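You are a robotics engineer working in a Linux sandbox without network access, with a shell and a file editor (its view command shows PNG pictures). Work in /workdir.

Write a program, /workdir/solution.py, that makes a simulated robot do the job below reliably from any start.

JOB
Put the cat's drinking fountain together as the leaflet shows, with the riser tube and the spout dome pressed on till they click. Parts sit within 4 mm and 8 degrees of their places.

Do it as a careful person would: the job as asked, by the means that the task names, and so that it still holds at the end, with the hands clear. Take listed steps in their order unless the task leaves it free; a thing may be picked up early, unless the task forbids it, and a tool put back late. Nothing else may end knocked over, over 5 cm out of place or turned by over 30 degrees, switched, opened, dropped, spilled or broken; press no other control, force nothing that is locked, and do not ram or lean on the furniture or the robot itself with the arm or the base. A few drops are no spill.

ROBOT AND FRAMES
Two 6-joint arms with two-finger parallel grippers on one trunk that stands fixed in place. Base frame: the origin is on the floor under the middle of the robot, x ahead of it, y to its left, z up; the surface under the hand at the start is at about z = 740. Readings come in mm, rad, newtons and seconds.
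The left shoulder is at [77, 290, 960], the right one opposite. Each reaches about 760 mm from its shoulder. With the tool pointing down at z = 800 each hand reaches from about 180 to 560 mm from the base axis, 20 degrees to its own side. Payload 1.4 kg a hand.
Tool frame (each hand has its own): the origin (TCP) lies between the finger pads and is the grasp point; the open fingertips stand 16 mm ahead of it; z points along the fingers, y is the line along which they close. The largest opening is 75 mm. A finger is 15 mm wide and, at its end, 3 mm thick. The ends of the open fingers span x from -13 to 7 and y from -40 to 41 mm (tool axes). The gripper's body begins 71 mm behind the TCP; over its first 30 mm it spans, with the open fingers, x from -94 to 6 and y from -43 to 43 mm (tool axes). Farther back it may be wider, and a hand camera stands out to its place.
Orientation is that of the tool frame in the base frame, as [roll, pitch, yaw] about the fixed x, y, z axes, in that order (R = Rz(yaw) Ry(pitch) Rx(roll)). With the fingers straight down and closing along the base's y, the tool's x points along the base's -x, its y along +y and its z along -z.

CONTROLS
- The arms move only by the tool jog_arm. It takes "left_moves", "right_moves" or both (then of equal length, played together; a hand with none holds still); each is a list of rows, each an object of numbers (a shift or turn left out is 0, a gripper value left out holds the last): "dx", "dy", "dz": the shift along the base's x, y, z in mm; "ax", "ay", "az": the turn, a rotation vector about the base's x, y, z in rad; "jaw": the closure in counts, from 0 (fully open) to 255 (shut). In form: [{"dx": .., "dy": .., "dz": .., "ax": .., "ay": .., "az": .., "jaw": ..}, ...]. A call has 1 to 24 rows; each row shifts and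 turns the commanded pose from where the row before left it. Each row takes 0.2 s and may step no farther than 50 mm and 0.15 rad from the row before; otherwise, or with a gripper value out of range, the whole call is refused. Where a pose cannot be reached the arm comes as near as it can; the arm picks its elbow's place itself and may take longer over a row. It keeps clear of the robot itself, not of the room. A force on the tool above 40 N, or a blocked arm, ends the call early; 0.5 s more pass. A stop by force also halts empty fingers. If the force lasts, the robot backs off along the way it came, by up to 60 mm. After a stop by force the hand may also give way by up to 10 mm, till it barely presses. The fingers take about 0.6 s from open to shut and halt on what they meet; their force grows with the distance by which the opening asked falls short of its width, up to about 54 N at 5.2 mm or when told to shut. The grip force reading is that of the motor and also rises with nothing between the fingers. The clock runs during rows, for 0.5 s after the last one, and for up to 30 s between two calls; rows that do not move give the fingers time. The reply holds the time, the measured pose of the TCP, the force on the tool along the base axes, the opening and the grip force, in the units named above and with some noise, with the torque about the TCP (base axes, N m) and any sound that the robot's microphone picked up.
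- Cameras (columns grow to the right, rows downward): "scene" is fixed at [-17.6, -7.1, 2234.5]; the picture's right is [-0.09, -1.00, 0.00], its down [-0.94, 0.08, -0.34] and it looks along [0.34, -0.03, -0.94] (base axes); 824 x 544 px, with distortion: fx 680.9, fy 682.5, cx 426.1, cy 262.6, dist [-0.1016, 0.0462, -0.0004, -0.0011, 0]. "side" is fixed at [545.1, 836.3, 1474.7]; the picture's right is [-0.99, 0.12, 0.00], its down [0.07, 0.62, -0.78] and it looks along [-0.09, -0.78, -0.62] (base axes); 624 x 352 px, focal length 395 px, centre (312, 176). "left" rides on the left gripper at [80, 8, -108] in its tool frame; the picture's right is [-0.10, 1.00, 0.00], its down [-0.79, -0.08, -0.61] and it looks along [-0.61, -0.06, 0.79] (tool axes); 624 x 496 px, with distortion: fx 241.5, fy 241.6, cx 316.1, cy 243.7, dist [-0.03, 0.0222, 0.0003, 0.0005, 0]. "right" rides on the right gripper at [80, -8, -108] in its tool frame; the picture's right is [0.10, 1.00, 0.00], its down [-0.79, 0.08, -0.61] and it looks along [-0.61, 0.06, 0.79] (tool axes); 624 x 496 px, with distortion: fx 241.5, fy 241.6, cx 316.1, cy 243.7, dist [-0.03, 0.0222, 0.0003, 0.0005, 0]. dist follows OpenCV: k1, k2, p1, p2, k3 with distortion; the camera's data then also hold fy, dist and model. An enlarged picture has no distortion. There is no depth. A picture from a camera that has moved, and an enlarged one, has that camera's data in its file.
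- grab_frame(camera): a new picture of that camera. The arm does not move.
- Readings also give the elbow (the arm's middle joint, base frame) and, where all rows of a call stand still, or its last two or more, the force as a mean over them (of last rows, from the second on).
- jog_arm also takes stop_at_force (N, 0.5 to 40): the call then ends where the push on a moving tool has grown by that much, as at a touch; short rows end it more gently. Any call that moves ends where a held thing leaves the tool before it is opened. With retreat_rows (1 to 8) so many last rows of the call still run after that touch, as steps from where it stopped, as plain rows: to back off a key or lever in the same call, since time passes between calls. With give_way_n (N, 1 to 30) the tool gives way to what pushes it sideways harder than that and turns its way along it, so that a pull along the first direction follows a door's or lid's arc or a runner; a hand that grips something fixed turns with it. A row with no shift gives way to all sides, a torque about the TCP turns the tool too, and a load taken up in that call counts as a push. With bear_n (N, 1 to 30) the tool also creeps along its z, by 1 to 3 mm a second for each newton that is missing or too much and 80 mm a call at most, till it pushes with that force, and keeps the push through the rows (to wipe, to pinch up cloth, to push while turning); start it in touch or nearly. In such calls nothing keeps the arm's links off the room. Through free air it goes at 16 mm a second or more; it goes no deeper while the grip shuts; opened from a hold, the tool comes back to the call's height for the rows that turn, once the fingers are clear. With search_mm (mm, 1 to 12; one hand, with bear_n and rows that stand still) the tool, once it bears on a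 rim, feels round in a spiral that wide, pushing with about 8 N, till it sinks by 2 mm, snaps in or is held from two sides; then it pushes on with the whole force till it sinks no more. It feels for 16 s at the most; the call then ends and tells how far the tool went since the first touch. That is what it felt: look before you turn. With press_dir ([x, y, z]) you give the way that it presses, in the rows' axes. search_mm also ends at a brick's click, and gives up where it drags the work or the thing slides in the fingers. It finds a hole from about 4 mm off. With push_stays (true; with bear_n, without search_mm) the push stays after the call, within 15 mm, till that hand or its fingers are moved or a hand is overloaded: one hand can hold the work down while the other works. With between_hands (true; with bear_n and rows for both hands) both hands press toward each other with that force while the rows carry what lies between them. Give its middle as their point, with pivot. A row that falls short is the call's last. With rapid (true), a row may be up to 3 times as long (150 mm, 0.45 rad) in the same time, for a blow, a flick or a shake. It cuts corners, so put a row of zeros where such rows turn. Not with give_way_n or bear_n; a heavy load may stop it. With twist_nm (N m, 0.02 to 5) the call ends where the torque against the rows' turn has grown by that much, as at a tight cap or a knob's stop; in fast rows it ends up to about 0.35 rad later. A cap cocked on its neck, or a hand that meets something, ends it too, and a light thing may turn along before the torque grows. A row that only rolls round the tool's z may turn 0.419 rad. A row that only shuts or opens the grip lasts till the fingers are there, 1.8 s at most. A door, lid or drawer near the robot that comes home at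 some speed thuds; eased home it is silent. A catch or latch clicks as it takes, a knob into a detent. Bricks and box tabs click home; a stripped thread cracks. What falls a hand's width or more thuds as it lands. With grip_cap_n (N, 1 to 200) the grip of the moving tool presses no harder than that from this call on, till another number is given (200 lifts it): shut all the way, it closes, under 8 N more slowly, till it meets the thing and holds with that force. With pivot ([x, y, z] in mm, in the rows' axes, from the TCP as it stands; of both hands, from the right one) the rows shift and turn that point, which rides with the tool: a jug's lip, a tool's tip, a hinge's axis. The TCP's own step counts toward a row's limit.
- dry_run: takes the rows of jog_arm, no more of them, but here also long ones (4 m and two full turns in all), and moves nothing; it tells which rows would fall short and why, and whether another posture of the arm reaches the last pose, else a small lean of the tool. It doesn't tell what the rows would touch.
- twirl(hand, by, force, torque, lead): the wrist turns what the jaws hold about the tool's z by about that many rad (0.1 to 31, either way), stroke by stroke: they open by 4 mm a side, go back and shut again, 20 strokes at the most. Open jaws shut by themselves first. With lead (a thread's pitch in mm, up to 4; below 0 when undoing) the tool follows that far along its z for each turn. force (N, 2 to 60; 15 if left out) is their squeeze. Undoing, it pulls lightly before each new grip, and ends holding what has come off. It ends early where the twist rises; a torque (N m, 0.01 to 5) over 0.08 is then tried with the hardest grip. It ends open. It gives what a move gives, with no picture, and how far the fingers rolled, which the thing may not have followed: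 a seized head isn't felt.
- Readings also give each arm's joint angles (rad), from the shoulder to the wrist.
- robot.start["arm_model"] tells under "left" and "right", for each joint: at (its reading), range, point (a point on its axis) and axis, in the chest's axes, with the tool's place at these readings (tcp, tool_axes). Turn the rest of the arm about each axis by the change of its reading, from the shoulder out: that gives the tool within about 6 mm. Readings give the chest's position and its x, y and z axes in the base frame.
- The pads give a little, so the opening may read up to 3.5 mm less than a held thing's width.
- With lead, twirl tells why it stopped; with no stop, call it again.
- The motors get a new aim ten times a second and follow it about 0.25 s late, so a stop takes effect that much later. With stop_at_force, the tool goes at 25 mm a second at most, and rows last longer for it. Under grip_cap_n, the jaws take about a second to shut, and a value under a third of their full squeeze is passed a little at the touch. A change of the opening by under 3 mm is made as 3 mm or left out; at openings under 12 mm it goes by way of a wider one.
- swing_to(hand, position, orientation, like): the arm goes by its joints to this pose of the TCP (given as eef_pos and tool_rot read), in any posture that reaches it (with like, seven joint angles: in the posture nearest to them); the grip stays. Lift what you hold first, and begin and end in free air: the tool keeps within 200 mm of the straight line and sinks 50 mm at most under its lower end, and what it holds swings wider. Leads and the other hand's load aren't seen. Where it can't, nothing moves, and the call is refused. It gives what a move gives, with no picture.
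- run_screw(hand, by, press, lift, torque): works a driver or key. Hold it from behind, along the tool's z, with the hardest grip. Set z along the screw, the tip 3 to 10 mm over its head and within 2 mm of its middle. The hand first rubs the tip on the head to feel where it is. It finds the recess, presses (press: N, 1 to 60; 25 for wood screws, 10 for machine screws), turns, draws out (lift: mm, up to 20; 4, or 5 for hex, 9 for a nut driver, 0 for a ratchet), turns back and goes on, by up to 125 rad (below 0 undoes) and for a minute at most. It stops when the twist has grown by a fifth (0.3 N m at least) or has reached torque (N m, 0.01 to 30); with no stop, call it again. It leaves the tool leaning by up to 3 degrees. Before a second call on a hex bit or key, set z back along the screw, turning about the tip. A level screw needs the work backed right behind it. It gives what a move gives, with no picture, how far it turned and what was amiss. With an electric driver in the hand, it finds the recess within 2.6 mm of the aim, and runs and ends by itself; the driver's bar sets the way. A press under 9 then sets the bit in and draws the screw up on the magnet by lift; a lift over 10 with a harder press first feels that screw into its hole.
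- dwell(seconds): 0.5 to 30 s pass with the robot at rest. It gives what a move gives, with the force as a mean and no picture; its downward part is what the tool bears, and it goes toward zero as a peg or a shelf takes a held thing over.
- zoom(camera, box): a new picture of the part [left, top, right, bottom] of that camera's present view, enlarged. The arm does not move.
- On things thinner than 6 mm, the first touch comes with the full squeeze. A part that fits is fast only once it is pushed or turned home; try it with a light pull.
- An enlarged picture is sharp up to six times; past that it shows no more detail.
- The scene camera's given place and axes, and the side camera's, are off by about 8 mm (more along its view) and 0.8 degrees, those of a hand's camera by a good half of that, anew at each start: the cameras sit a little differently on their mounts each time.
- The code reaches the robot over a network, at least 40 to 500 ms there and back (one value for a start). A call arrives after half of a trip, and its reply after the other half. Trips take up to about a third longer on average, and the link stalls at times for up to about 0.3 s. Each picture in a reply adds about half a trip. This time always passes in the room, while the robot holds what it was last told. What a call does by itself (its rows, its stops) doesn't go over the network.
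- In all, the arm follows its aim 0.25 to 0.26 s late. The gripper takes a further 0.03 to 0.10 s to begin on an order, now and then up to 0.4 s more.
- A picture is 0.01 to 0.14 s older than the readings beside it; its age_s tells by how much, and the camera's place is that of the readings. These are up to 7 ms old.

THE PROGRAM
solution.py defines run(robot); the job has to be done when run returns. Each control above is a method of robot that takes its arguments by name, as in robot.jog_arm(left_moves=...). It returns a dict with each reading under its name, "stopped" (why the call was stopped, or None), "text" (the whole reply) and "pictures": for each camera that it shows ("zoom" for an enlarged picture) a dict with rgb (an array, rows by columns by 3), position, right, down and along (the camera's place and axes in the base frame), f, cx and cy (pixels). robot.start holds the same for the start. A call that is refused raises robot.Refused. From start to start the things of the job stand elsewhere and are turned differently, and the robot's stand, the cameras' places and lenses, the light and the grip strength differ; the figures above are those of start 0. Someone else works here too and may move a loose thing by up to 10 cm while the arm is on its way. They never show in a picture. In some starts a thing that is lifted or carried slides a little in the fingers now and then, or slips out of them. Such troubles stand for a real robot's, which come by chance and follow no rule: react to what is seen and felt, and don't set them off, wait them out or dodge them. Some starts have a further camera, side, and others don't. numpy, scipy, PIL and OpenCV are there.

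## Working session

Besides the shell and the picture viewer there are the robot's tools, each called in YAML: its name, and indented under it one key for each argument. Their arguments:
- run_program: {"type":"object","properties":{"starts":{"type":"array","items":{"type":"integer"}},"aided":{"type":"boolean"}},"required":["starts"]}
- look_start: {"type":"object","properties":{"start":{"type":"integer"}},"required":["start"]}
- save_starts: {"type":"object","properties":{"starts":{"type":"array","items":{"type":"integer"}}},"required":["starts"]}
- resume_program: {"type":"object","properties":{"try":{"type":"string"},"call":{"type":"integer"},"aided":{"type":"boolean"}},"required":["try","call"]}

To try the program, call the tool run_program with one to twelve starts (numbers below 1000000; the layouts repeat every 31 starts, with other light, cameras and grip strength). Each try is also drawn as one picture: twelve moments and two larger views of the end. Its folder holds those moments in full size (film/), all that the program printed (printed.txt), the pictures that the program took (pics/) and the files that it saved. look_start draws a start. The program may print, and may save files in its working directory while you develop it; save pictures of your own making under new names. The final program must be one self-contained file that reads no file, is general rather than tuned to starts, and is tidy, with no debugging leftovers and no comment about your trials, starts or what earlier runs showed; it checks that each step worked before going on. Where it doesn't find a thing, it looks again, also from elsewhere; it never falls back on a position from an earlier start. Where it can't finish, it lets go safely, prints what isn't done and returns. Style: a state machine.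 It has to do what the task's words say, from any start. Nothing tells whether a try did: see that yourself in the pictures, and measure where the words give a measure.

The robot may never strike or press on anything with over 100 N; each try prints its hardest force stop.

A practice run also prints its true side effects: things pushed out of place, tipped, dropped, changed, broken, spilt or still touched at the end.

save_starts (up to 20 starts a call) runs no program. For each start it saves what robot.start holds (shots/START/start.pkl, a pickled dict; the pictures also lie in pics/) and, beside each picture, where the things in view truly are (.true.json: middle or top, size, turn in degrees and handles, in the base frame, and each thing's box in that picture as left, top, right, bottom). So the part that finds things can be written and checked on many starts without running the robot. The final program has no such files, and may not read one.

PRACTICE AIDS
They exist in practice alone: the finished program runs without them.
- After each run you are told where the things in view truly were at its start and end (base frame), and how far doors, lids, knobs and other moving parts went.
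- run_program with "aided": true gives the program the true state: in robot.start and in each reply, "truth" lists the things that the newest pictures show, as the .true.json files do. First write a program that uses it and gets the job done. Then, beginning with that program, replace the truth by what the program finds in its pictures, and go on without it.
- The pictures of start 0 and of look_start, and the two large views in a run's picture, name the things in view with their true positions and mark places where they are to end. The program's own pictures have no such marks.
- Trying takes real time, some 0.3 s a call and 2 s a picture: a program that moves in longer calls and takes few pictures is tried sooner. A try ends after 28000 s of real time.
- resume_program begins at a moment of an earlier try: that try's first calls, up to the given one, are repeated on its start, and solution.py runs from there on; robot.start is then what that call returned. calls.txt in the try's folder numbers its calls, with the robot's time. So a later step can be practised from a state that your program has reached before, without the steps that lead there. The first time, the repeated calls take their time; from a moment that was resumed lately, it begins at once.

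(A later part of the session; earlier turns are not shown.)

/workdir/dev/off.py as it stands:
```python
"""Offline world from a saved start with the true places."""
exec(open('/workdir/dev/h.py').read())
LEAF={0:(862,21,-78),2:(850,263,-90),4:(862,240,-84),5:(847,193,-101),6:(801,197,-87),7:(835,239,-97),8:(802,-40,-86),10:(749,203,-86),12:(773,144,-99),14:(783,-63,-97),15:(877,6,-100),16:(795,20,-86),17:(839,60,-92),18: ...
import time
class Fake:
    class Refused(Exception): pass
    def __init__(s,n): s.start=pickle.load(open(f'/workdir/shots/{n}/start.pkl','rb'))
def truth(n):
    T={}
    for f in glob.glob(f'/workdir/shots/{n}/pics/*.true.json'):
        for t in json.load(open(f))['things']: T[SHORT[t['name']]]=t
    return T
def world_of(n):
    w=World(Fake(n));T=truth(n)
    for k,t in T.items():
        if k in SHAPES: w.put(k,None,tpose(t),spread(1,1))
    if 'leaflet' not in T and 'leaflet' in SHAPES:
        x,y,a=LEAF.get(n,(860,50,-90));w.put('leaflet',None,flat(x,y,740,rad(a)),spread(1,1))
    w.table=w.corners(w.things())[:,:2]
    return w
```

```bash
cd /workdir && cat dev/p8_find.py
```

```text
# ---------------------------------------------------------------- finding things

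# Colours against the table's: log red / green, log blue / green, log brightness; then their spreads.
# Things are sought in this order.
COLOURS = {
    'cover': (-1.0, 0.33, 0.0, 0.3, 0.15, 0.7), 'foam': (-0.08, -0.65, 0.2, 0.12, 0.25, 0.7),
    'dome': (-0.66, 0.68, -0.05, 0.2, 0.17, 0.7), 'riser': (-0.6, 0.65, -0.2, 0.2, 0.17, 0.7),
    'tank': (-0.23, 0.33, 0.35, 0.07, 0.11, 0.6), 'deck': (-0.31, 0.41, 0.33, 0.06, 0.09, 0.35),
    'plate': (-0.22, 0.31, 0.06, 0.06, 0.09, 0.3), 'filter': (-0.24, 0.37, 0.1, 0.09, 0.13, 0.9),
    'stand': (-0.26, 0.41, 0.14, 0.07, 0.1, 0.35), 'pump': (-0.23, 0.37, -0.7, 0.1, 0.14, 0.5),
}
COLOURFUL = ('cover', 'foam', 'dome', 'riser')
WOOD = (0, 0, 0, 0.12, 0.17, 0.8)
CELL = 4.0
AREA = np.stack(np.meshgrid(np.arange(160, 960, CELL), np.arange(-640, 720, CELL), indexing='ij'), -1)

Finding = collections.namedtuple('Finding', 'worth pose cov view')


def resting(name, axis, degrees):
    """A part's pose when it lies so tipped on a level at height 0, with its middle over the origin."""
    tipped = turn(axis, rad(degrees))
    corners = apply(tipped, SHAPES[name].corners)
    middle = (corners.min(0) + corners.max(0)) / 2
    return shift(-middle[0], -middle[1], -corners[:, 2].min()) @ tipped


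# The ways in which a thing may stand (riser and dome also on the drying stand), and lie after a fall.
RESTS = {name: [np.eye(4)] for name in SHAPES}
RESTS |= {'riser': [shift(0, 0, 6)], 'dome': [shift(0, 0, 2), resting('dome', 'y', 53)]}
FALLS = {name: [resting(name, axis, angle) for axis in 'xy' for angle in (90, -90)] for name in ('pump', 'cover')}
FALLS |= {'foam': [resting('foam', axis, 90) for axis in 'xy'], 'riser': [resting('riser', 'y', 90)]}


def free_doubt(name, pose, mm, degrees):
    """A covariance of a thing's pose. A round thing's turn about its axis is nothing to learn."""
    cov = spread(mm, degrees)
    across = np.eye(3) - 0.999 * (name in ROUND_PARTS) * np.outer(pose[:3, 2], pose[:3, 2])
    cov[3:, 3:] = across @ cov[3:, 3:] @ across
    return cov


def standing_doubt(name, pose, mm, degrees):
    """The covariance of a thing that rests on the table."""
    if name in ROUND_PARTS and lean_of(pose) < 0.1:
        return free_doubt(name, pose, (mm, mm, 4), 0.5)
    tilt = 2 if name == 'dome' else 0.3
    return free_doubt(name, pose, (mm, mm, 0.5), (tilt, tilt, degrees))


def colours_of(view):
    logs = np.log(view.level(0) + 4)
    return np.dstack([logs[..., 0] - logs[..., 1], logs[..., 2] - logs[..., 1], logs.mean(2)])


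def silhouette(view, faces):
    """A mask of the pixels that these triangles cover."""
    mask = np.zeros(view.rgb.shape[:2], np.uint8)
    faces = faces[apply(inv(view.pose), faces)[..., 2].min(1) > 20]
    for corners in view.project(faces).round().astype(np.int32):
        cv2.fillConvexPoly(mask, corners, 1)
    return mask > 0


def grown(mask, pixels):
    return cv2.dilate(mask.astype(np.uint8), np.ones((2 * pixels + 1,) * 2)) > 0


def area_at(z):
    return np.dstack([AREA, np.full(AREA.shape[:2], z)])


def settled(view, shape, rest, pose, level):
    """The pose that looks like the given one and rests on that level."""
    middle = shape.corners.mean(0)
    standing = flat(0, 0, level, yaw_of(pose @ inv(rest))) @ rest
    there = view.on_level(view.project(apply(pose, middle)), apply(standing, middle)[2])
    return shift(*there - apply(standing, middle)) @ standing


def largest_first(names):
    return sorted(names, key=lambda name: -SHAPES[name].length.sum())


class Search:
    """One picture of the table, in which things are sought by colour and then by outline."""

    def __init__(self, world, source):
        self.world, self.source, self.camera = world, source, source + ' camera'
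        self.view = world.view(source, area_at(TABLE)[::20, ::20].reshape(-1, 3), 0)
        for name in largest_first(world.things()):
            if source in SIDES and name not in FIXTURES:
                world.measure(name, source, self.view)
        self.view.pose = world.pose(self.camera)
        pixels = self.view.project(area_at(TABLE)[25:115:2, 60:270:2]).reshape(-1, 2)
        columns, rows = pixels[self.view.contains(pixels)].astype(int).T
        colours = colours_of(self.view)
        colours = colours[rows, columns] if len(rows) > 200 else colours.reshape(-1, 3)
        warmth = colours[:, 0] - colours[:, 1]
        warm = np.percentile(warmth, 85)
        self.table = np.median(colours[warmth >= warm - 0.25 * abs(warm)], 0)

    def likeness(self, view, colour):
        mean, width = np.split(np.float32(colour), 2)
        return np.exp(-0.5 * (((colours_of(view) - self.table - mean) / width) ** 2).sum(2))

    def looks_like(self, view, name):
        """How well each pixel's colour suits a thing, or one that is in it."""
        return np.max([self.likeness(view, COLOURS[member]) for member in (name, *self.world.contents(name))], 0)

    def covered(self, names, with_robot):
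        """A mask of the pixels that these things take up."""
        faces = [apply(self.world.pose(name), SHAPES[name].faces) for name in names]
        faces += [TRUNK, *(arm.faces() for arm in self.world.arms.values())] * with_robot
        return grown(silhouette(self.view, np.concatenate([np.zeros((0, 3, 3)), *faces])), 3)

    def find_leaflet(self):
        """The leaflet is as pale as the wall: it is put where it covers most print and least else."""
        world, view = self.world, self.view
        is_open, is_wood = ~self.covered(world.things(), True), self.likeness(view, WOOD) > 0.5
        ink = cv2.morphologyEx(colours_of(view)[..., 2], cv2.MORPH_BLACKHAT, np.ones((5, 5))) > 0.07
        is_print = cv2.blur(np.float32(ink & is_open & ~grown(is_wood, 2)), (21, 21)) > 0.03
        evidence = np.float32(is_open * np.where(is_print & ~is_wood, 1, -1))
        across, up = np.meshgrid(np.linspace(-227, 227, 14), np.linspace(-17, 317, 11))
        on_face = ((np.abs(across) < 210) & (np.abs(up - 150) < 150)).ravel()
        points = apply(LEAFLET_FACE, np.c_[across.ravel(), 0 * up.ravel(), up.ravel()])
        poses = np.array([flat(x, y, TABLE, rad(yaw)) for x in range(640, 960, 12) for y in range(-400, 500, 12)
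                          for yaw in range(-110, -69, 5)])
        pixels = view.project(carried(poses, points)).astype(np.float32)
        seen = cv2.remap(evidence, pixels[..., 0], pixels[..., 1], cv2.INTER_LINEAR)
        face = seen[:, on_face].mean(1)
        best = (face - 0.7 * seen[:, ~on_face].mean(1)).argmax()
        if face[best] > 0.55:
            world.put('leaflet', None, poses[best], standing_doubt('leaflet', poses[best], 20, 6))
            world.measure('leaflet', self.source, view)
        return face[best] > 0.55

    def spots(self, name):
        """The points over the table where a patch of the thing's colour and size shows best."""
        world, view, size = self.world, self.view, np.ptp(SHAPES[name].corners, axis=0)
        is_plain, is_lost = name not in COLOURFUL, name in world.last_seen
        like, wood = self.looks_like(view, name), self.likeness(view, WOOD)
        alike = [other for other in world.things()
                 if other in (*COLOURFUL, 'leaflet') or is_plain and not (is_lost and other == 'tank')]
        like[self.covered(alike, is_plain)] = 0
        points = area_at(TABLE + size[2] / 2)
        pixels = view.project(points).astype(np.float32)
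        like, wood = (cv2.remap(image, pixels[..., 0], pixels[..., 1], cv2.INTER_LINEAR) for image in (like, wood))
        inner, outer = (int(side / CELL) | 1 for side in (0.8 * size[:2].min(), norm(size[:2]) + 0.7 * size[2] + 20))
        score = cv2.blur(like, (inner, inner)) - cv2.blur(like, (outer, outer))
        if is_lost:
            score *= 1 / (1 + (norm(AREA - world.last_seen[name][:2, 3]) / 200) ** 2)
        elif is_plain:
            score *= np.minimum(cv2.blur(wood, (outer, outer)) / 0.4, 1)
        crests = np.argwhere(score >= cv2.dilate(score, np.ones((inner + 4, inner + 4))))
        crests = crests[np.argsort(-score[tuple(crests.T)])[:4]]
        return [points[i, j] for i, j in crests if score[i, j] > max(0.3 * score.max(), 0.03)]

    def levels(self, name, spot):
        """The heights on which a thing may lie that shows at this spot: a lost one may be in the tank."""
        world, levels = self.world, [TABLE]
        if name in world.last_seen and 'tank' in world.local:
            for height in (40, 80):
                there = self.view.on_level(self.view.project(spot), spot[2] + height)
                if np.abs(apply(inv(world.pose('tank')), there)[:2]).max() < 100:
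                    levels.append(TABLE + height)
        return levels

    def trials(self, name, shape, view, spot, screen):
        """The (rest, level, pose) in which the thing's outline suits the view best near a spot."""
        found, reach = [], 14 + 0.14 * np.ptp(shape.corners, axis=0).max()
        rests = RESTS[name] + (FALLS.get(name, []) if name in self.world.last_seen else [])
        for rest, level in itertools.product(rests, self.levels(name, spot)):
            turns = 360 if lean_of(rest) > 0.1 else 360 // SYMMETRY[name]
            there = view.on_level(view.project(spot), spot[2] + level - TABLE)
            for yaw in range(0, turns, 15 if turns < 20 else 9):
                found += [(score, rest, level, pose) for score, pose in
                          slide(view, shape, flat(*there[:2], level, rad(yaw)) @ rest, reach, screen)]
        return [item[1:] for item in sorted(found, key=lambda item: -item[0])[:6 + 2 * len(rests)]]

    def identify(self, name, view, spot):
        """The best finding of a thing near a spot, of all the ways it may rest and be turned."""
        world, shape, last = self.world, self.world.whole(name), self.world.last_seen.get(name)
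        screen = world.screen(name, spot + 1.6 * (shape.corners - shape.corners.mean(0)), view)
        like, wood = self.looks_like(view, name), self.likeness(view, WOOD)
        backdrop = wood if name not in COLOURFUL and len(self.levels(name, spot)) == 1 else 1 - like
        best = Finding(0.0, None, None, view)
        for rest, level, pose in self.trials(name, shape, view, spot, screen):
            play = free_doubt(name, pose, *((8, (2, 2, 6)) if last is None else (12, 9)))
            fit = refine(view, shape, settled(view, shape, rest, pose, level), play, screen)
            inside = silhouette(view, apply(fit.pose, shape.faces))
            round_it = grown(inside, 7) & ~grown(inside, 2)
            signs = [fit.share / 0.6, like[inside].sum() / (0.3 * inside.sum() + 1),
                     (wood[inside] < 0.5).sum() / (0.9 * inside.sum() + 1),
                     backdrop[round_it].sum() / (0.35 * round_it.sum() + 1)]
            worth = fit.match * np.minimum(signs, 1).prod()
            if last is not None:
                worth *= 1 - 0.04 * norm(between(last, fit.pose)[3:])
            if worth > best.worth:
                pose = settled(view, shape, rest, fit.pose, TABLE)
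                off = between(pose, fit.pose)
                if last is None or norm(off[:3]) < 15 and norm(off[3:]) < rad(7):
                    best = Finding(worth, pose, standing_doubt(name, pose, 30, 10), view)
                else:
                    best = Finding(worth, fit.pose, free_doubt(name, fit.pose, 25, 10), view)
        return best

    def find(self, name):
        """Seeks a thing in enlarged pictures of the likeliest spots, and enters it if it is there."""
        world, best = self.world, Finding(0.45, None, None, None)
        self.view.pose = world.pose(self.camera)
        if name == 'leaflet':
            return self.find_leaflet()
        for spot in self.spots(name):
            if self.source == 'scene' and any(norm(spot[:2] - place) < 45 for place in world.refuted[name]):
                continue
            view = world.view(self.source, spot[None], 0.55 * norm(np.ptp(SHAPES[name].corners, axis=0)) + 25)
            best = max(best, self.identify(name, view, spot), key=lambda finding: finding.worth)
            if best.worth > 0.66:
                break
        if best.pose is None:
            return False
        world.put(name, None, best.pose, best.cov)
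        if name not in (*ROUND_PARTS, 'stand') and not world.contents(name):
            world.votes[name] = 0.03 * np.eye(4 // SYMMETRY[name])[0]
        for member in (name, *world.contents(name)):
            world.measure(member, self.source, best.view)
        return True
```

```bash
cd /workdir && head -c 29000 dev/p9_job.py
```

```text
# ---------------------------------------------------------------- the job

WEIGHTS = {'tank': 2.4, 'deck': 0.7, 'plate': 0.7, 'pump': 0.6}
# Where the left hand waits (x, y, z, yaw), and where it goes if its arm hides something from there.
PARKS = ((235, 385, 1020, 0.5), (235, 135, 1020, -0.6))
# Points, with the distances from which the hands look at them, that together show the whole table.
RASTER = [((800, y, 900), 500) for y in (150, -100)]
RASTER += [((x, y, TABLE), 330) for x in (350, 600) for y in (-130, 130, 400, -400)]
MOST_TRIES = 14
MOST_SETBACKS = 30


class Setback(Exception):
    """Something went otherwise than planned."""


class Job:
    """The state machine. Each state is a method that returns the name of the next state."""

    def __init__(self, robot):
        self.robot, self.world = robot, World(robot)
        self.arms, self.fitted, self.tries = self.world.arms, self.world.fitted, collections.Counter()
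        self.sought, self.fresh, self.tank_is_set = [*COLOURS, 'leaflet'], [], False
        self.arm, self.name = self.arms['left'], 'tank'
        self.goal = self.leg = self.place = self.aimed = self.opening = None

    def run(self, state='prepare'):
        while state:
            try:
                state = getattr(self, state)()
            except (Setback, self.robot.Refused) as setback:
                print(f'{self.name}: {setback}')
                state = 'recover' if self.may_try('setbacks', MOST_SETBACKS) else 'finish'

    def may_try(self, what, most):
        self.tries[what] += 1
        return self.tries[what] <= most

    # ------------------------------------------------------------ moves

    def guard(self, stopped):
        if stopped:
            raise Setback(stopped)

    def travel(self, arm, target, **options):
        """Takes a hand, with what it holds, round all things to a pose."""
        if not arm.aim_is_sure:
            arm.renew_aim()
        held = self.world.contents(arm.side)
        points = [hand_points(max(arm.opening, options.get('jaw', 0)))]
        points += [apply(self.world.local[name], bulk(SHAPES[name])) for name in held]
        path = Room(self.world, held).way(arm, target, np.concatenate(points))
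        if path is None:
            raise Setback('no clear way')
        for name in held:
            self.world.loosen(name, spread(1, 1.2))
        self.guard(arm.follow(path, **options))

    def park(self, arms, place=PARKS[0]):
        for arm in arms:
            pose = shift(place[0], arm.sign * place[1], place[2]) @ pointing(arm.sign * place[3])
            if norm(arm.miss(pose)[:3]) > 40:
                self.travel(arm, pose)

    def work_with(self, arm):
        """Makes this the working arm, and gets the other one out of its way."""
        self.park(other for other in self.arms.values() if other is not arm)
        self.arm = arm

    def look_out(self, point, distance):
        """Brings a hand's camera to where it sees a point. Says whether it could."""
        arm, pose = lookout(self.world, np.array(point), distance)
        if arm:
            self.work_with(arm)
            self.travel(arm, pose, jaw=WIDEST)
        return arm is not None

    def rise(self, height):
        """Lifts the working hand straight up, as far as it reaches."""
        arm = self.arm
        targets = [shift(0, 0, height * k) @ arm.pose for k in (1, 0.8, 0.6, 0.4, 0.2)]
        self.guard(arm.move(next((pose for pose in targets if joint_room(arm.joints(pose)) > 0), targets[-1])))

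    def touch_down(self, tool):
        """Goes to a pose, lowers the held part from there till it stands, and lets it go."""
        for depth in range(0, 300, 9):
            target = shift(0, 0, -depth) @ tool
            self.guard(self.arm.move(target, 6, free=False))
            if depth and self.arm.miss(target)[2] < -4.5:
                break
        self.let_go()

    def let_go(self):
        self.arm.load = (0.0, np.zeros(3))
        self.arm.relax()
        self.arm.send([], jaw=min(max(self.leg.width, self.arm.opening) + OPEN_TO_LEAVE, WIDEST), rest=2)
        self.world.shapes[self.name] = SHAPES[self.name]

    def has_room(self, tool, opening):
        """Whether the working hand reaches that pose and touches nothing there but the part."""
        clearance = Room(self.world, [self.name]).clearance(apply(tool, hand_points(opening)))
        return clearance >= 1 and joint_room(self.arm.joints(tool)) > 0.02

    # ------------------------------------------------------------ the part at hand

    @property
    def is_held(self):
        return self.name in self.world.things() and self.world.parent[self.name] in SIDES

    def tool_for(self, pose, above=0.0):
        return shift(0, 0, above) @ pose @ inv(self.world.local[self.name])

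    def seat(self):
        """Where the part belongs in the tank."""
        return self.world.pose('tank') @ self.place

    def guided_seat(self):
        """The seat, shifted to where the nozzle or the riser that guides the part truly stands."""
        world, seat = self.world, self.seat()
        if self.name == 'riser':
            axis = (apply(world.pose('pump'), (0, 8, 40)) + apply(world.pose('cover'), (0, 21.25, 40))) / 2
        elif self.name in (*RIMS, 'dome'):
            axis = apply(world.pose('riser'), (0, 0, 85))
        else:
            return seat
        return shift(*(axis - apply(seat, guide(self.name)))[:2]) @ seat

    def height(self):
        """How high the part's highest lower corner stands above its place."""
        corners = apply(self.world.pose(self.name), underside(SHAPES[self.name], 999))
        return apply(inv(self.seat()), corners)[:, 2].max()

    def is_seated(self):
        pose = inv(self.seat()) @ self.world.pose(self.name)
        spin = wrap(yaw_of(pose), 2 * np.pi / SYMMETRY[self.name])
        return norm(pose[:2, 3]) < 3 and self.height() < 3.5 and max(abs(spin), lean_of(pose)) < rad(5)

    def has_passed(self, height):
        self.look_at_work()
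        return self.height() < height - min(3.5, 0.45 * height)

    def pass_level(self, seat, height, wriggle=0.0):
        """Lowers the part, level, past an edge at that height over its seat. Says whether it passed."""
        for _ in range(2):
            self.guard(self.arm.move(self.tool_for(seat(), height + 7), 7, free=False))
            self.look_at_work()
        self.guard(self.arm.trace([self.tool_for(seat(), height + above) for above in (2, -12)], 4))
        if self.has_passed(height):
            return True
        if wriggle:
            self.guard(self.arm.wriggle(self.tool_for(seat(), height - 10), 2, wriggle))
        return wriggle and self.has_passed(height)

    def slanted_tool(self, *slant):
        spin = inv(PLACES[self.name]) @ self.place
        return self.tool_for(self.guided_seat() @ inv(spin) @ slanted(self.name, *slant) @ spin)

    def slants(self):
        """The corners, each with a share of the slant, that leave the hand most room."""
        room, points = Room(self.world, [self.name]), hand_points(self.arm.opening)
        found = []
        for corner, share in itertools.product(ENTRIES[self.name].corners, (1, 0.6, 0.3)):
            tools = np.array([self.slanted_tool(corner, share, aside, -3) for aside in (1, -0.3)])
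            cramped = np.maximum(5 - room.clearance(carried(tools, points)).min(), 0) / 3
            strained = np.maximum(1 - joint_room(self.arm.joints(tools)).min() / 0.06, 0) * 3
            found.append((cramped + strained + 1.5 * (1 - share), corner, share))
        found.sort(key=lambda item: item[0])
        return [(corner, share) for cost, corner, share in found[:3] if cost < found[0][0] + 0.55]

    # ------------------------------------------------------------ looks

    def is_gone(self, name, fit, framed):
        """Whether a fit shows that a thing is no longer where it was."""
        if name == self.name:
            return name not in self.fitted and fit.share > 0.35 and fit.match < (0.22 if self.is_held else 0.3)
        if name == 'tank' and name in framed:
            return fit.share > 0.12 and not fit.is_good
        return name not in self.fitted and fit.share > 0.6 and fit.match < 0.2 and self.may_try(('alarm', name), 2)

    def look(self, margin=5.0, others=(), framed=()):
        """Looks at the part, and at others as far as they show, with the working hand's camera.
        Says whether the part was seen well."""
        world = self.world
        if self.is_held:
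            world.loosen(self.name, spread(0.2, 0.3))
        fits = world.look(self.arm.side, [*others, self.name], [self.name, *framed], margin)
        gone = [name for name, fit in fits.items() if self.is_gone(name, fit, framed)]
        for name in gone:
            if world.parent[name] not in SIDES:
                world.forget(name)
        if gone:
            raise Setback('not where expected: ' + ', '.join(gone))
        return fits[self.name].is_good

    def look_at_work(self, margin=3):
        self.world.loosen('tank', spread((0.4, 0.4, 0), (0, 0, 0.3)))
        return self.look(margin, ['tank', *(name for name in self.fitted if name != self.name)], ['tank'])

    def look_around(self):
        return self.look(90, [name for name in self.world.things() if name not in ('leaflet', self.name)])

    def missing(self):
        return [name for name in self.sought if name not in self.world.local]

    def vantages(self):
        """Brings the arms into one posture after another, and names the camera to search with."""
        lost = [self.world.last_seen[name] for name in self.missing() if name in self.world.last_seen]
        for pose in lost:
            if self.is_held or self.look_out((*pose[:2, 3], TABLE + 20), 300):
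                yield self.arm.side
        for place in PARKS:
            self.park(self.arms.values(), place)
            yield 'scene'
        for point, distance in RASTER:
            if not self.is_held and self.look_out(point, distance):
                yield self.arm.side

    # ------------------------------------------------------------ states: finding and planning

    def prepare(self):
        """Finds how each hand's camera sits."""
        for side, arm in self.arms.items():
            for opening in (WIDEST, 30):
                arm.send([], jaw=opening, rest=3)
                self.world.calibrate(side)
        return 'survey'

    def survey(self):
        """Seeks the things whose places are unknown, from one vantage after another."""
        for source in self.vantages() if self.missing() else ():
            search = Search(self.world, source)
            self.fresh += [name for name in self.missing() if search.find(name) and name != 'leaflet']
            if not self.missing():
                break
        self.sought = [name for name in self.sought if name in self.world.local or name not in FIXTURES]
        return 'inspect'

    def inspect(self):
        """Has a hand's camera make sure of the newly found things, the largest first."""
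        world = self.world
        self.fresh = largest_first({name for name in self.fresh if name in world.local})
        if self.is_held or not self.fresh:
            world.mark_table()
            return 'choose'
        first = self.fresh.pop(0)
        middle = world.corners([first]).mean(0)
        if self.look_out(middle, 290):
            for name in [first] + [name for name in self.fresh if norm(world.pose(name)[:3, 3] - middle) < 200]:
                fit = world.look(self.arm.side, [name], [name], 10)[name]
                if name != first and fit.share > 0.7 and fit.is_good:
                    self.fresh.remove(name)
                if name == first and fit.share > 0.5 and fit.match < 0.3 and self.may_try(('refuted', name), 3):
                    world.refute(name)
                    return 'survey'
        return 'inspect'

    def choose(self):
        """Picks the next part, or first the tank if the parts go in better with it standing elsewhere."""
        left, known = [name for name in PLACES if name not in self.fitted], self.world.things()
        if not left:
            return 'finish'
        if 'tank' not in known or left[0] not in known:
            return 'finish' if not self.may_try('search', 3) else 'put_away' if self.is_held else 'survey'
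        if not self.is_held:
            self.goal = None if self.tank_is_set else best_tank_pose(self.world, [n for n in left if n in known])
            self.tank_is_set = self.goal is None
            self.name = left[0] if self.tank_is_set else 'tank'
        return 'plan'

    def plan(self):
        """Finds the next leg of the part's route."""
        world, name = self.world, self.name
        goal = self.goal if name == 'tank' else world.pose('tank') @ PLACES[name]
        leg = Planner(world, name).route(goal) if self.may_try(name, MOST_TRIES) else None
        if leg is None:
            print(f'{name}: no route')
            self.tank_is_set = name == 'tank' or 'plate' in self.fitted
            return 'finish' if not self.may_try('routes', 3) else 'put_away' if self.is_held else 'choose'
        self.leg = leg
        self.place = inv(world.pose('tank')) @ (leg.target if leg.final else goal)
        self.work_with(self.arms[leg.side])
        return 'carry' if self.is_held else 'approach'

    # ------------------------------------------------------------ states: moving a part

    def approach(self):
        """Brings the open hand over the part, and sees whether all stands as planned."""
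        world, arm, name, leg = self.world, self.arm, self.name, self.leg
        opening = min(leg.width + OPEN_TO_TAKE, WIDEST)
        self.aimed = world.pose(name) @ leg.take
        above = world.corners([name])[:, 2].max() + TIP - self.aimed[2, 3]
        self.travel(arm, shift(0, 0, above + 35) @ self.aimed, jaw=opening)
        if self.look_around() and name not in ('tank', *ROUND_PARTS) and self.is_seated():
            return 'accept'
        tool = world.pose(name) @ leg.take
        if norm(between(self.aimed, tool) / (1, 1, 1, 0.01, 0.01, 0.01)) > 35 or not self.has_room(tool, opening):
            return 'plan'
        self.guard(arm.move(shift(0, 0, above + 8) @ tool, 8))
        return 'take'

    def take(self):
        world, arm, name, leg = self.world, self.arm, self.name, self.leg
        if not self.look():
            raise Setback('hidden from the hand')
        self.guard(arm.move(world.pose(name) @ leg.take, 8))
        if arm.miss(world.pose(name) @ leg.take)[2] < -5:
            raise Setback('the fingers met something')
        self.look()
        self.guard(arm.relax(jaw=0, rest=5))
        if name == 'foam' and arm.opening > 0.25 * leg.width:
            squeeze = (arm.opening + 0.7) / leg.width - 1
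            world.shapes[name] = SHAPES[name].squashed(1 + np.abs(leg.grip[:3, 1]) * squeeze)
        elif abs(arm.opening - leg.width + 1) > 4.5 or arm.opening < 1:
            raise Setback('the grip is wrong')
        local = inv(arm.pose) @ world.pose(name) @ leg.take @ inv(leg.grip)
        world.put(name, arm.side, shift(0, inv(leg.grip)[1, 3] - local[1, 3]) @ local, spread((1.5, 1, 1), 1.5))
        arm.load = WEIGHTS.get(name, 0.0), apply(world.local[name], SHAPES[name].corners.mean(0))
        self.opening, self.aimed, arm.snapped = arm.opening, None, False
        self.rise(35)
        self.look()
        return 'carry'

    def carry(self):
        if self.name == 'tank' or not self.leg.final:
            self.travel(self.arm, self.tool_for(self.leg.target, 25))
            return 'set_down'
        self.aimed = self.tool_for(self.seat())
        above = max(ENTRIES[self.name].height + 25, 100 - self.place[2, 3])
        self.travel(self.arm, self.tool_for(self.guided_seat(), above))
        self.look_at_work(20)
        if not self.has_room(self.tool_for(self.seat()), self.arm.opening):
            return 'plan'
        return 'line_up' if self.name in PAST_PUMP else 'fit'

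    def set_down(self):
        world, name = self.world, self.name
        self.look_around()
        self.touch_down(self.tool_for(self.leg.target))
        world.hand_over(name, None, spread((1.5, 1.5, 2), 2))
        pose = world.pose(name)
        world.settle(name, flat(*pose[:2, 3], TABLE, yaw_of(pose)), spread((999, 999, 0.3), (0.2, 0.2, 999)))
        self.tank_is_set |= self.leg.final
        self.rise(50)
        self.look_around()
        return 'choose' if self.leg.final else 'plan'

    # ------------------------------------------------------------ states: fitting a part

    def line_up(self):
        """Takes foam or cover down past the pump's top."""
        def seat():
            return shift(*self.world.pose('tank')[:3, 1] * PAST_PUMP[self.name]) @ self.seat()

        if any(self.pass_level(seat, PUMP_TOP) for _ in range(3)):
            return 'fit'
        raise Setback('does not pass the pump')

    def fit(self):
        """Brings the part into its opening."""
        arm, entry = self.arm, ENTRIES[self.name]
        arm.snapped = False
        for corner, share in itertools.islice(itertools.cycle(self.slants()), 6):
            self.guard(arm.move(self.slanted_tool(corner, share, 1, 7), 8))
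            self.look_at_work()
            self.guard(arm.move(self.slanted_tool(corner, share, 1, 4), 5))
            stops = [(share, 1, -3), (share, -1.2, -4), (0.3 * share, -1.3, -9), (0, 0, -13)]
            self.guard(arm.trace([self.slanted_tool(corner, *stop) for stop in stops], 3.5))
            if self.has_passed(entry.height):
                return 'press' if self.name in ROUND_PARTS else 'thread' if self.name in RIMS else 'settle'
            self.guard(arm.move(self.tool_for(self.guided_seat(), entry.height + 10), 8, free=False))
        raise Setback('does not go in')

    def thread(self):
        """Slides a tray down the riser and past the tank's rim."""
        if any(self.pass_level(self.seat, RIMS[self.name], rad(2.5)) for _ in range(4)):
            return 'settle'
        raise Setback('does not pass the rim')

    def settle(self):
        self.guard(self.arm.move(self.tool_for(self.seat(), -6), 5, free=False))
        return 'release'

    def press(self):
        """Presses riser or dome on till it clicks. A part that has caught on a rim is stirred off it."""
        arm = self.arm
        for _ in range(2):
            if self.height() > 4.5:
                self.guard(arm.wriggle(self.tool_for(self.guided_seat(), -5), 4, 0))
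            if not arm.snapped:
                self.guard(arm.press(self.world.local[self.name][:3, 3]))
            if arm.snapped:
                return 'release'
            self.look_at_work()
        raise Setback('no click')

    def release(self):
        world, name = self.world, self.name
        self.let_go()
        world.hand_over(name, 'tank', free_doubt(name, world.local[name], 1.2, 1.5))
        self.aimed = None
        if name in ROUND_PARTS:
            self.fitted.append(name)
        self.rise(max(TABLE + 135 - self.arm.pose[2, 3], 40))
        return 'check'

    def check(self):
        """Sees whether the part sits in its place; if not, it is taken again."""
        if (self.look_at_work() and self.is_seated()) or self.name in self.fitted:
            return 'accept'
        print(f'{self.name}: not seen in its place')
        return 'plan'

    def accept(self):
        world, name = self.world, self.name
        if world.parent[name] != 'tank':
            world.hand_over(name, 'tank', spread(0.1, 0.1))
        seat = self.seat() @ turn('z', yaw_of(inv(self.seat()) @ world.pose(name)))
        world.settle(name, seat, spread((1, 1, 0.4), (0.5, 0.5, 2)))
        world.votes.pop(name, None)
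        world.votes.pop('tank', None)
        if name not in self.fitted:
            self.fitted.append(name)
        return 'choose'

    # ------------------------------------------------------------ states: setbacks and the end

    def recover(self):
        """Gets the hand into free air, and finds out whether it still holds the part."""
        world, arm, name = self.world, self.arm, self.name
        if self.is_held and name in ROUND_PARTS and arm.snapped and 'tank' in world.local:
            return 'release'
        if self.aimed is not None:
            world.failures.append((arm.side, self.aimed))
            self.aimed = None
        if self.is_held and arm.opening < 0.5 * self.opening:
            world.forget(name)
        if not self.is_held:
            if arm.is_shut and self.leg:
                self.let_go()
            self.rise(max(TABLE + 160 - arm.pose[2, 3], 10))
            return 'survey'
        self.rise(max(TABLE + (35 if name == 'tank' else 135) - world.corners([name])[:, 2].min(), 5))
        world.loosen(name, spread(5, 8))
        return 'survey' if world.look(arm.side, [name], [name])[name].is_good else 'put_away'

    def put_away(self):
        """Sets the held part down on a free spot of the table, to seek it there anew."""
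        spot = Planner(self.world, self.name).nearest_spot()
        if spot is not None:
            with contextlib.suppress(Setback):
                self.travel(self.arm, self.tool_for(spot, 45))
        self.touch_down(self.arm.pose)
        self.world.forget(self.name)
        self.rise(120)
        return 'survey'

    def finish(self):
        """Leaves the hands empty and clear, and tells what is not done."""
        if self.is_held:
            with contextlib.suppress(Setback, self.robot.Refused):
                self.put_away()
        for arm in self.arms.values():
            with contextlib.suppress(Setback, self.robot.Refused):
                self.park([arm])
        left = [name for name in PLACES if name not in self.fitted]
        print('Not fitted: ' + ', '.join(left) if left else 'The fountain is put together.')
        return None
```

```bash
cd /workdir && cat dev/h.py dev/dbg2.py dev/dbg3.py; cat dev/sum.sh; cat dev/ck.py; cat dev/know.py; cat /tmp/patch.py; ls /tmp/e; ls runs; cat solution.py | head -50
```

```text
exec(open('/workdir/dev/dbg.py').read().replace('__file__',"'/workdir/dev/dbg.py'"))
def rpose(r,h):
    T=shift(*r[h+'_eef_pos']);T[:3,:3]=Rotation.from_euler('xyz',r[h+'_tool_rot']).as_matrix();return T
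"""Dev harness: logging of looks with overlays."""
import time
LOG=open('log.txt','w') if os.path.exists('../../dev') else sys.stdout
def log(*a):
    print(*a,file=LOG);LOG.flush()
def fmt(v): return np.array2string(np.r_[v[:3],deg(v[3:])],precision=1,floatmode='fixed',separator=' ')
TRUTH={}
class Spy:
    def __init__(s,robot): s._r=robot;s.start=robot.start;s.Refused=robot.Refused;s.n=0;s.take(robot.start);s.t=0
    def take(s,r):
        for t in r.get('truth') or []:
            k=SHORT.get(t['name'],t['name']);o=TRUTH.get(k)
            if o and o['foot_top_z'][0]<750 and t['foot_top_z'][0]<750 and (norm(np.subtract(o['centre'],t['centre']))>4 or abs(o['yaw']-t['yaw'])>4): log('  !! TRUTH moved',k,o['centre'],o['yaw'],'->',t['centre'],t['yaw'],'#%d'%s.n)
            TRUTH[k]=t
        s.t=r.get('time',0) or getattr(s,'t',0)
    def __getattr__(s,k):
        f=getattr(s._r,k)
        def g(**kw):
            s.n+=1;r=f(**kw);s.take(r)
            if k=='jog_arm':
                tx=r['text'];extra=[l for l in tx.split('\n') if not re.match(r'^(time|left_|right_|chest)',l)]
                o={a:b for a,b in kw.items() if not a.endswith('moves')}
                h='left' if 'left_moves' in kw else 'right'
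                extra=[l for l in extra if 'joints allow' not in l]
                if o or extra or r['stopped'] or re.search('heard',tx) or ('jaw' in kw[h+'_moves'][0] and kw[h+'_moves'][0]['jaw']==255): log('  #%d'%s.n,h,o,'F',r[h+'_wrist_force'],'op',r[h+'_opening'],r[h+'_finger_force'],'|',' '.join(extra)[:400])
            return r
        return g
import re
_measure=World.measure
def measure(self,name,source,view):
    view.pose=self.pose(source+' camera');prior=self.pose(name);sd=np.sqrt(np.diag(self.relative(name,source+' camera')[1]))
    scr=self.screen(name,self.corners([name]),view);t0=time.time();cam=view.pose
    fit=_measure(self,name,source,view)
    n=getattr(self.robot,'n',0)
    if fit.share>0.1: log('  #%d see %s %s m=%.2f sh=%.2f d=%s sd=%s %.1fs'%(n,source,name,fit.match,fit.share,fmt(between(prior,fit.pose)),fmt(sd),time.time()-t0))
    view.pose=cam
    view.dbg=overlay(view,[(self.shapes[name],fit.pose)],scr,getattr(view,'dbg',None))
    os.makedirs('ov',exist_ok=True);Image.fromarray(view.dbg).save('ov/%03d.jpg'%n,quality=88)
    pickle.dump((name,source,cam,prior,self.relative(name,source+' camera')[1],sd,scr.astype(np.float32),fit.pose,view.focal,view.centre),open('ov/%03d_%s.pkl'%(n,name),'wb'))
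    return fit
World.measure=measure
"""Dev harness: state log, checkpoints, truth-based survey."""
def cmp_truth(w,name):
    t=TRUTH.get(name)
    if t is None or name not in w.local: return ''
    T=w.pose(name);return 'true c=%s yaw=%s tilt=%s z=%s | est %s yaw %.1f lean %.1f'%(t['centre'],t['yaw'],t.get('tilt'),t['foot_top_z'],T[:3,3].round(1),deg(yaw_of(T)),deg(lean_of(T)))
def truth_survey(self):
    w=self.world
    if self.missing() and w.last_seen:
        self.park(self.arms.values());w.robot.grab_frame(camera='scene')
    for k in self.missing():
        t=TRUTH.get(k)
        if t is None: continue
        if t.get('tilt',0)>8 and k!='leaflet': return 'finish'
        w.put(k,None,tpose(t),spread((3,3,.3),(.2,.2,.01 if k in('riser','dome') else 2)))
    return 'inspect'
def wrap_state(name):
    f=getattr(Job,name)
    def g(self):
        r=self.world.robot;self.world.robot=None
        for a in self.arms.values(): a.robot=None
        keep={s:a.reply for s,a in self.arms.items()}
        for a in self.arms.values(): a.reply={k:v for k,v in a.reply.items() if k!='pictures'}
        os.makedirs('ck',exist_ok=True)
        def plain(o): return {k:(tuple(v) if k=='leg' and v is not None else v) for k,v in o.__dict__.items() if k not in('world','arms','arm','robot','shapes')}
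        pickle.dump((name,r.n,plain(self),plain(self.world),{s:plain(a) for s,a in self.arms.items()},self.arm and self.arm.side,dict(TRUTH)),open('ck/%04d_%s.pkl'%(r.n,name),'wb'))
        self.world.robot=r
        for a in self.arms.values(): a.robot=r
        log('== #%d t=%.0f real=%.0f %s %s'%(r.n,r.t,time.time()-T0,name,self.name), cmp_truth(self.world,self.name) if name in('carry','choose','press','release','take','recover','accept') else '')
        if name=='choose' and getattr(self,'_was','')=='inspect':
            for k in self.world.things(): log('  KNOW',k,cmp_truth(self.world,k) or self.world.pose(k)[:3,3],self.world.votes.get(k,''))
        self._was=name
        if STOP and STOP(self,name): return None
        try: return f(self)
        except (Setback,r.Refused) as e: log('!! setback',e);raise
    setattr(Job,name,g)
def wrap_arm(name):
    f=getattr(Arm,name)
    def g(self,target,*a,**k):
        pt=(0,0,0)
        b=self.miss(target,pt) if name in('lower','move') else None
        n0=self.robot.n;r=f(self,target,*a,**k)
        log('  #%d %s %s'%(self.robot.n,name,self.side[0]),'' if b is None else '%s -> %s'%(fmt(b),fmt(self.miss(target,pt))),'F',self.force,'calls',self.robot.n-n0,r or '')
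        return r
    setattr(Arm,name,g)
for _n in('move','trace','press','wriggle'): wrap_arm(_n)
_hp=Job.has_passed
def has_passed(self,h):
    h0=self.height();r=_hp(self,h);t=TRUTH.get(self.name)
    log('  PASS',self.name,h,r,'height %.1f -> %.1f'%(h0,self.height()),fmt(between(self.seat(),self.world.pose(self.name))),t and (t['foot_top_z'],t['tilt']));return r
Job.has_passed=has_passed
_sl=Job.slants
def slants(self):
    r=_sl(self);log('  slants',[(c.round(1).tolist(),k) for c,k in r]);return r
Job.slants=slants
T0=time.time();STOP=None
STATES=[n for n in ('prepare','survey','approach','choose','plan','take','carry','set_down','fit','press','release','check','recover','find','finish','inspect','thread','settle','line_up','accept','put_away')]
def start_job(robot,ck=None,aided=False,stop=None):
    global STOP;STOP=stop
    if aided: Job.survey=truth_survey
    for n in STATES:
        if hasattr(Job,n): wrap_state(n)
    spy=Spy(robot)
    if ck is None:
        pickle.dump(robot.start,open('start.pkl','wb'))
        job=Job(spy);state='prepare'
    else:
        spy.start=pickle.load(open(os.path.dirname(ck)+'/../start.pkl','rb'));pickle.dump(spy.start,open('start.pkl','wb'))
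        job=Job(spy);state,spy.n,j,w,arms,side,tr=pickle.load(open(ck,'rb'));TRUTH.update(tr)
        job.__dict__.update(j);job.world.__dict__.update(w)
        job.fitted=job.world.fitted
        if job.leg: job.leg=Leg(*job.leg)
        for s in arms: job.arms[s].__dict__.update(arms[s])
        job.arm=job.arms.get(side)
    try: job.run(state)
    except Exception:
        import traceback;log(traceback.format_exc());print(traceback.format_exc()[-600:])
    log('== end #%d t=%.0f real=%.0f'%(spy.n,spy.t,time.time()-T0),job.fitted)
    print('end',spy.n,'calls',job.fitted)

_command=Arm.command
JL=open('joints.txt','w') if os.path.exists('../../dev') else sys.stdout
def command(self,path,**k):
    q0=self.q.copy();r=_command(self,path,**k);f=lambda v:np.array2string(v*1000,precision=0,floatmode='fixed',separator=' ').replace('.','')
    print('#%d'%self.robot.n,self.side[0],sys._getframe(1).f_code.co_name,len(path),'lead',f(path[-1]-q0),'moved',f(self.q-q0),'lag',f(path[-1]-self.q),'sag',f(self.sag),'F',self.force,'op',self.opening,file=JL);JL.flush()
    return r
Arm.command=command

_identify=Search.identify
def identify(self,name,view,spot):
    t0=time.time();r=_identify(self,name,view,spot);n=getattr(self.world.robot,'n',0)
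    log('  #%d IDENT %s %s spot %s worth %.2f'%(n,self.source,name,spot.round(0),r.worth),'' if r.pose is None else '%s yaw %.0f lean %.0f'%(r.pose[:3,3].round(0),deg(yaw_of(r.pose)),deg(lean_of(r.pose))),'%.1fs'%(time.time()-t0))
    os.makedirs('ov',exist_ok=True)
    Image.fromarray(view.rgb if r.pose is None else overlay(view,[(self.world.whole(name),r.pose)])).save('ov/id%03d_%s.jpeg'%(n,name),quality=85)
    return r
Search.identify=identify
_vote=World.vote
def vote(self,name,fits):
    log('  VOTE',name,np.array([f.match for f in fits]),'sh %.2f'%fits[0].share);return _vote(self,name,fits)
World.vote=vote
#!/bin/bash
# short summary of a run's log
for d in /workdir/runs/$1*; do echo "## $d"; grep -E '^!!|PASS|^== .* (choose|finish|recover)|^== end|Error|  !! TRUTH moved|heard|stopped|File' $d/log.txt | grep -v 'TRUTH moved tank' | cut -c1-${2:-170}; done
exec(open('/workdir/dev/h.py').read())
class Fake:
    class Refused(Exception): pass
def load(pat):
    ck=sorted(glob.glob('/workdir/runs/'+pat))[0];r=Fake();r.start=pickle.load(open(os.path.dirname(ck)+'/../start.pkl','rb'))
    job=Job(r);state,n,j,w,arms,side,tr=pickle.load(open(ck,'rb'))
    job.__dict__.update(j);job.world.__dict__.update(w);job.fitted=job.world.fitted
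    if job.leg: job.leg=Leg(*job.leg)
    for s in arms: job.arms[s].__dict__.update(arms[s])
    job.arm=job.arms.get(side);return job,tr
import sys,glob,re,numpy as np
SY={'foam':2,'filter':2,'riser':0,'dome':0,'stand':2}
for d in sorted(glob.glob('/workdir/runs/%s*'%sys.argv[1]),key=lambda d:int(d.split('start')[-1])):
    L=open(d+'/log.txt').read();out=[];seen=set()
    for m in re.finditer(r'KNOW (\w+) true c=\[(.*?)\] yaw=(\S+) tilt=(\S+) z=\[(.*?),.*est \[(.*?)\] yaw (\S+) lean (\S+) *(.*)',L):
        k=m[1]
        if k in seen: continue
        seen.add(k);c=np.array(eval(m[2]));e=np.array(list(map(float,m[6].split())));sy=SY.get(k,1)
        dy=((float(m[7])-float(m[3]))+180/sy)%(360/sy)-180/sy if sy else 0;dd=np.hypot(*(c-e)[:2])
        out.append('%s %.0f'%(k[:4],dd)+(' YAW%.0f'%dy if abs(dy)>4 else '')+('?' if m[9].strip() else '')+(' lean%s'%m[8] if float(m[8])>3 and k!='leaflet' else ''))
    miss=[k for k in 'tank pump foam cover riser deck filter plate dome stand leaflet'.split() if 'KNOW '+k not in L]
    print(d.split('/')[-1],' '.join(out),'MISS',miss,'ident',L.count('IDENT'),'setb',L.count('setback'),'surveys',L.count(' survey '),re.findall(r'real=(\d+)',L)[-1])
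def sub(f,a,b,n=1):
    p='/workdir/dev/'+f;s=open(p).read()
    assert s.count(a)>=1,(f,a[:60],'missing')
    assert s.count(a)==n,(f,a[:60],s.count(a))
    open(p,'w').write(s.replace(a,b))
a.py
cal.py
cal2.py
cal3.py
err.py
err2.py
001_start0
003_start18
004_start18
004_start5
005_start18
006_start6
007_start6
008_start18
009_start15
010_start12
010_start18
011_start18
012_start18
013_start18
014_start18
015_start18
016_start18
017_start18
018_start18
018_start9
019_start18
019_start9
020_start18
020_start49
021_start18
022_start18
022_start6
023_start12
023_start18
023_start6
024_start1
024_start10
024_start11
024_start13
024_start14
024_start19
024_start2
024_start3
024_start4
024_start5
024_start7
024_start8
025_start0
025_start13
025_start15
025_start18
025_start19
025_start4
025_start6
025_start9
026_start15
for _f in('h','dbg2','dbg3','e2'): exec(open('/workdir/dev/%s.py'%_f).read())
def run(robot):
    def stop(job,state):
        if state=='choose': calib(job);return True
    start_job(robot,ck='/workdir/runs/025_start15/ck/0051_choose.pkl',stop=stop)
```

View /workdir/start0/pics/000_scene.png

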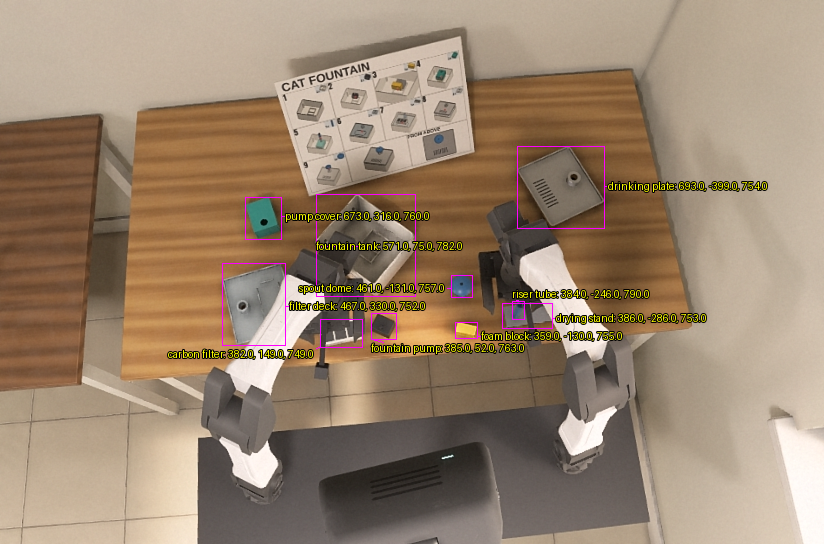

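```bash
cd /workdir && cat /tmp/e/cal3.py; cat dev/dbg.py; cat /tmp/t1.py
```

```text
__name__='x'
exec(open('/tmp/e/cal.py').read())
for side in('left','right'):
    R=[r for r in rows if r['side']==side];print(side)
    L=np.array([r['lead'] for r in R])*1000;G=np.array([r['g'] for r in R])
    for j in range(1,5):
        i=np.argsort(G[:,j]);print(j,' '.join('%d:%.0f%s'%(G[k,j],L[k,j],'*'*R[k]['rep']) for k in i))
import os,pickle,glob,json
from PIL import Image
D=os.path.dirname(os.path.abspath(__file__))
for _f in sorted(glob.glob(D+'/p[0-9]*.py')): exec(compile(open(_f).read(),_f,'exec'))
import sys; sys.path.insert(0,D)
from mont import mont
np.set_printoptions(precision=2,suppress=True,linewidth=170)
SHORT={'fountain tank':'tank','fountain pump':'pump','foam block':'foam','pump cover':'cover','filter deck':'deck','carbon filter':'filter','drinking plate':'plate','riser tube':'riser','spout dome':'dome','drying stand':'stand','leaflet':'leaflet'}
def tpose(t): return flat(t['centre'][0],t['centre'][1],t['foot_top_z'][0],rad(t['yaw']))
def overlay(view,items,screen=None,img=None,k=1):
    im=view.rgb.copy() if img is None else img
    if k!=1: im=cv2.resize(im,None,fx=k,fy=k,interpolation=cv2.INTER_CUBIC)
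    for n,(sh,T) in enumerate(items):
        sc=[apply(o[1],o[0].faces) for m,o in enumerate(items) if m!=n]+([screen] if screen is not None else [])
        e=Edges(view,sh,T,np.concatenate(sc) if sc else None,5000)
        for u in (e.place(T)[0]+0.5)*k-0.5: cv2.circle(im,tuple(np.round(u*16).astype(int)),14,[(255,0,255),(255,0,0),(0,255,0),(0,255,255)][n%4],-1,cv2.LINE_AA,4)
    return im
def rectify(view,T,z,hx,hy,k=5,at=(0,0),grid=10):
    X,Y=np.meshgrid(np.arange(-hx,hx,1/k)+at[0],-np.arange(-hy,hy,1/k)+at[1])
    u=view.project(apply(T,np.dstack([X,Y,np.full(X.shape,z)]))).astype(np.float32)
    im=cv2.remap(view.rgb,u[...,0],u[...,1],cv2.INTER_CUBIC)
    for gx in range(-200,201,grid):
        for gy in range(-200,201,grid):
            c=(int((gx-at[0]+hx)*k),int((hy-gy+at[1])*k));cv2.circle(im,c,2 if gx==0 or gy==0 else 1,(255,0,0),-1)
    return im
exec(open('/workdir/dev/off.py').read())
for n in map(int,sys.argv[1:]):
    w=world_of(n);t0=time.time()
    P=best_tank_pose(w,list(PLACES))
    d=lambda T:'(%.0f,%.0f|%.0f)'%(T[0,3],T[1,3],deg(yaw_of(T)))
    print(n,'tank',d(w.pose('tank')),'->',None if P is None else d(P),'%.1fs'%(time.time()-t0))
    for name in (['tank'] if P is not None else [])+list(PLACES):
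        out=[];t0=time.time()
        for k in range(4):
            goal=P if name=='tank' else w.pose('tank')@PLACES[name]
            leg=Planner(w,name).route(goal)
            if leg is None: out.append('NONE');break
            a=w.arms[leg.side];T0=w.pose(name)@leg.take;T1=leg.target@leg.grip
            out.append('%s w%d tilt%.0f room %.2f %.2f'%(leg.side[0],leg.width,deg(np.arccos(-T0[2,2])),joint_room(a.joints(T0)),joint_room(a.joints(T1)))+('' if leg.final else ' via '+d(leg.target)))
            w.put(name,None,leg.target,spread(1,1))
            if leg.final: break
        if name!='tank': w.put(name,'tank',PLACES[name],spread(1,1))
        print('   %-7s'%name,' ; '.join(out),'%.1fs'%(time.time()-t0))
```

```bash
cd /workdir && cat dev/e2.py; cat /tmp/e/cal2.py; OMP_NUM_THREADS=1 python /tmp/e/cal3.py | tail -30
```

```text
def calib(job,count=34):
    w=job.world;rng=np.random.default_rng(1);rows=[];room=Room(w);hand=hand_points(WIDEST)
    for side,arm in job.arms.items():
        job.work_with(arm);n=0
        while n<count:
            mid=w.corners(['tank']).mean(0)+rng.normal(0,25,3)*(1,1,0);dist=rng.uniform(190,330)
            sight=arm.mount[:3,3]+dist*np.array([-np.sin(rad(22)),0,np.cos(rad(22))])
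            pose=shift(*mid)@pointing(rng.uniform(-2.2,2.2),rad(rng.uniform(-15,45)))@turn('x',rng.normal(0,.15))@shift(*-sight)
            if pose[2,3]<TABLE+120 or joint_room(arm.joints(pose))<0.08 or room.clearance(apply(pose,hand))<20: continue
            try: job.travel(arm,pose,jaw=WIDEST)
            except Setback as e: log('skip',e);continue
            for rep in range(2 if n%3==0 else 1):
                if rep: arm.move(nudge(arm.pose,np.r_[rng.normal(0,8,3),rng.normal(0,.06,3)]),8)
                q0=arm.q.copy();lead=inverse(arm.root,arm.aim)-arm.q
                fit=w.look(side,['tank'],['tank'],10)['tank']
                cam=w.pose(side+' camera')
                rows.append(dict(side=side,q=arm.q.copy(),root=arm.root,lead=lead,fit=fit.pose,info=fit.info,match=fit.match,share=fit.share,cam=LAST['cam'],prior=LAST['prior'],cov=LAST['cov'],mount=w.local[side+' camera'],rep=rep,truth=TRUTH['tank']))
                pickle.dump(rows,open('calib.pkl','wb'))
            n+=1
LAST={}
_learn=World.learn
def learn(self,name,camera,fit):
    LAST.update(cam=self.pose(camera),prior=self.pose(name),cov=self.relative(name,camera)[1]);return _learn(self,name,camera,fit)
World.learn=learn
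__name__='x'
exec(open('/tmp/e/cal.py').read())
for side in('left','right'):
    R=[r for r in rows if r['side']==side];x,o=solve(R,'jg');print(side)
    dq=np.array([np.linalg.solve((lambda J:J.T@J+np.eye(6)*1e4)(jac(r['root'],r['q'])/S[:,None]),(jac(r['root'],r['q'])/S[:,None]).T@(e/S)) for r,e in zip(R,o)])*1000
    L=np.array([r['lead'] for r in R])*1000;mv=np.diff([r['q'] for r in R],axis=0,prepend=[R[0]['q']])*1000
    i=np.argsort(L[:,0]);print(' '.join('%.1f:%.1f%s'%(L[k,0],dq[k,0],'(%d)'%mv[k,0] if R[k]['rep'] else '') for k in i))
    for j in range(6): print(j,'corr lead %.2f'%np.corrcoef(np.sign(L[:,j]),dq[:,j])[0,1],'slope %.2f'%np.polyfit(np.sign(L[:,j]),dq[:,j],1)[0],'sd %.2f'%dq[:,j].std(),'g corr %.2f'%np.corrcoef([r['g'][j]+1e-9*k for k,r in enumerate(R)],dq[:,j])[0,1],'|lead| %.1f'%np.abs(L[:,j]).mean())Traceback (most recent call last):
  File "/tmp/e/cal3.py", line 2, in <module>
    exec(open('/tmp/e/cal.py').read())
    ~~~~^^^^^^^^^^^^^^^^^^^^^^^^^^^^^^
  File "<string>", line 2, in <module>
IndexError: list index out of range
```

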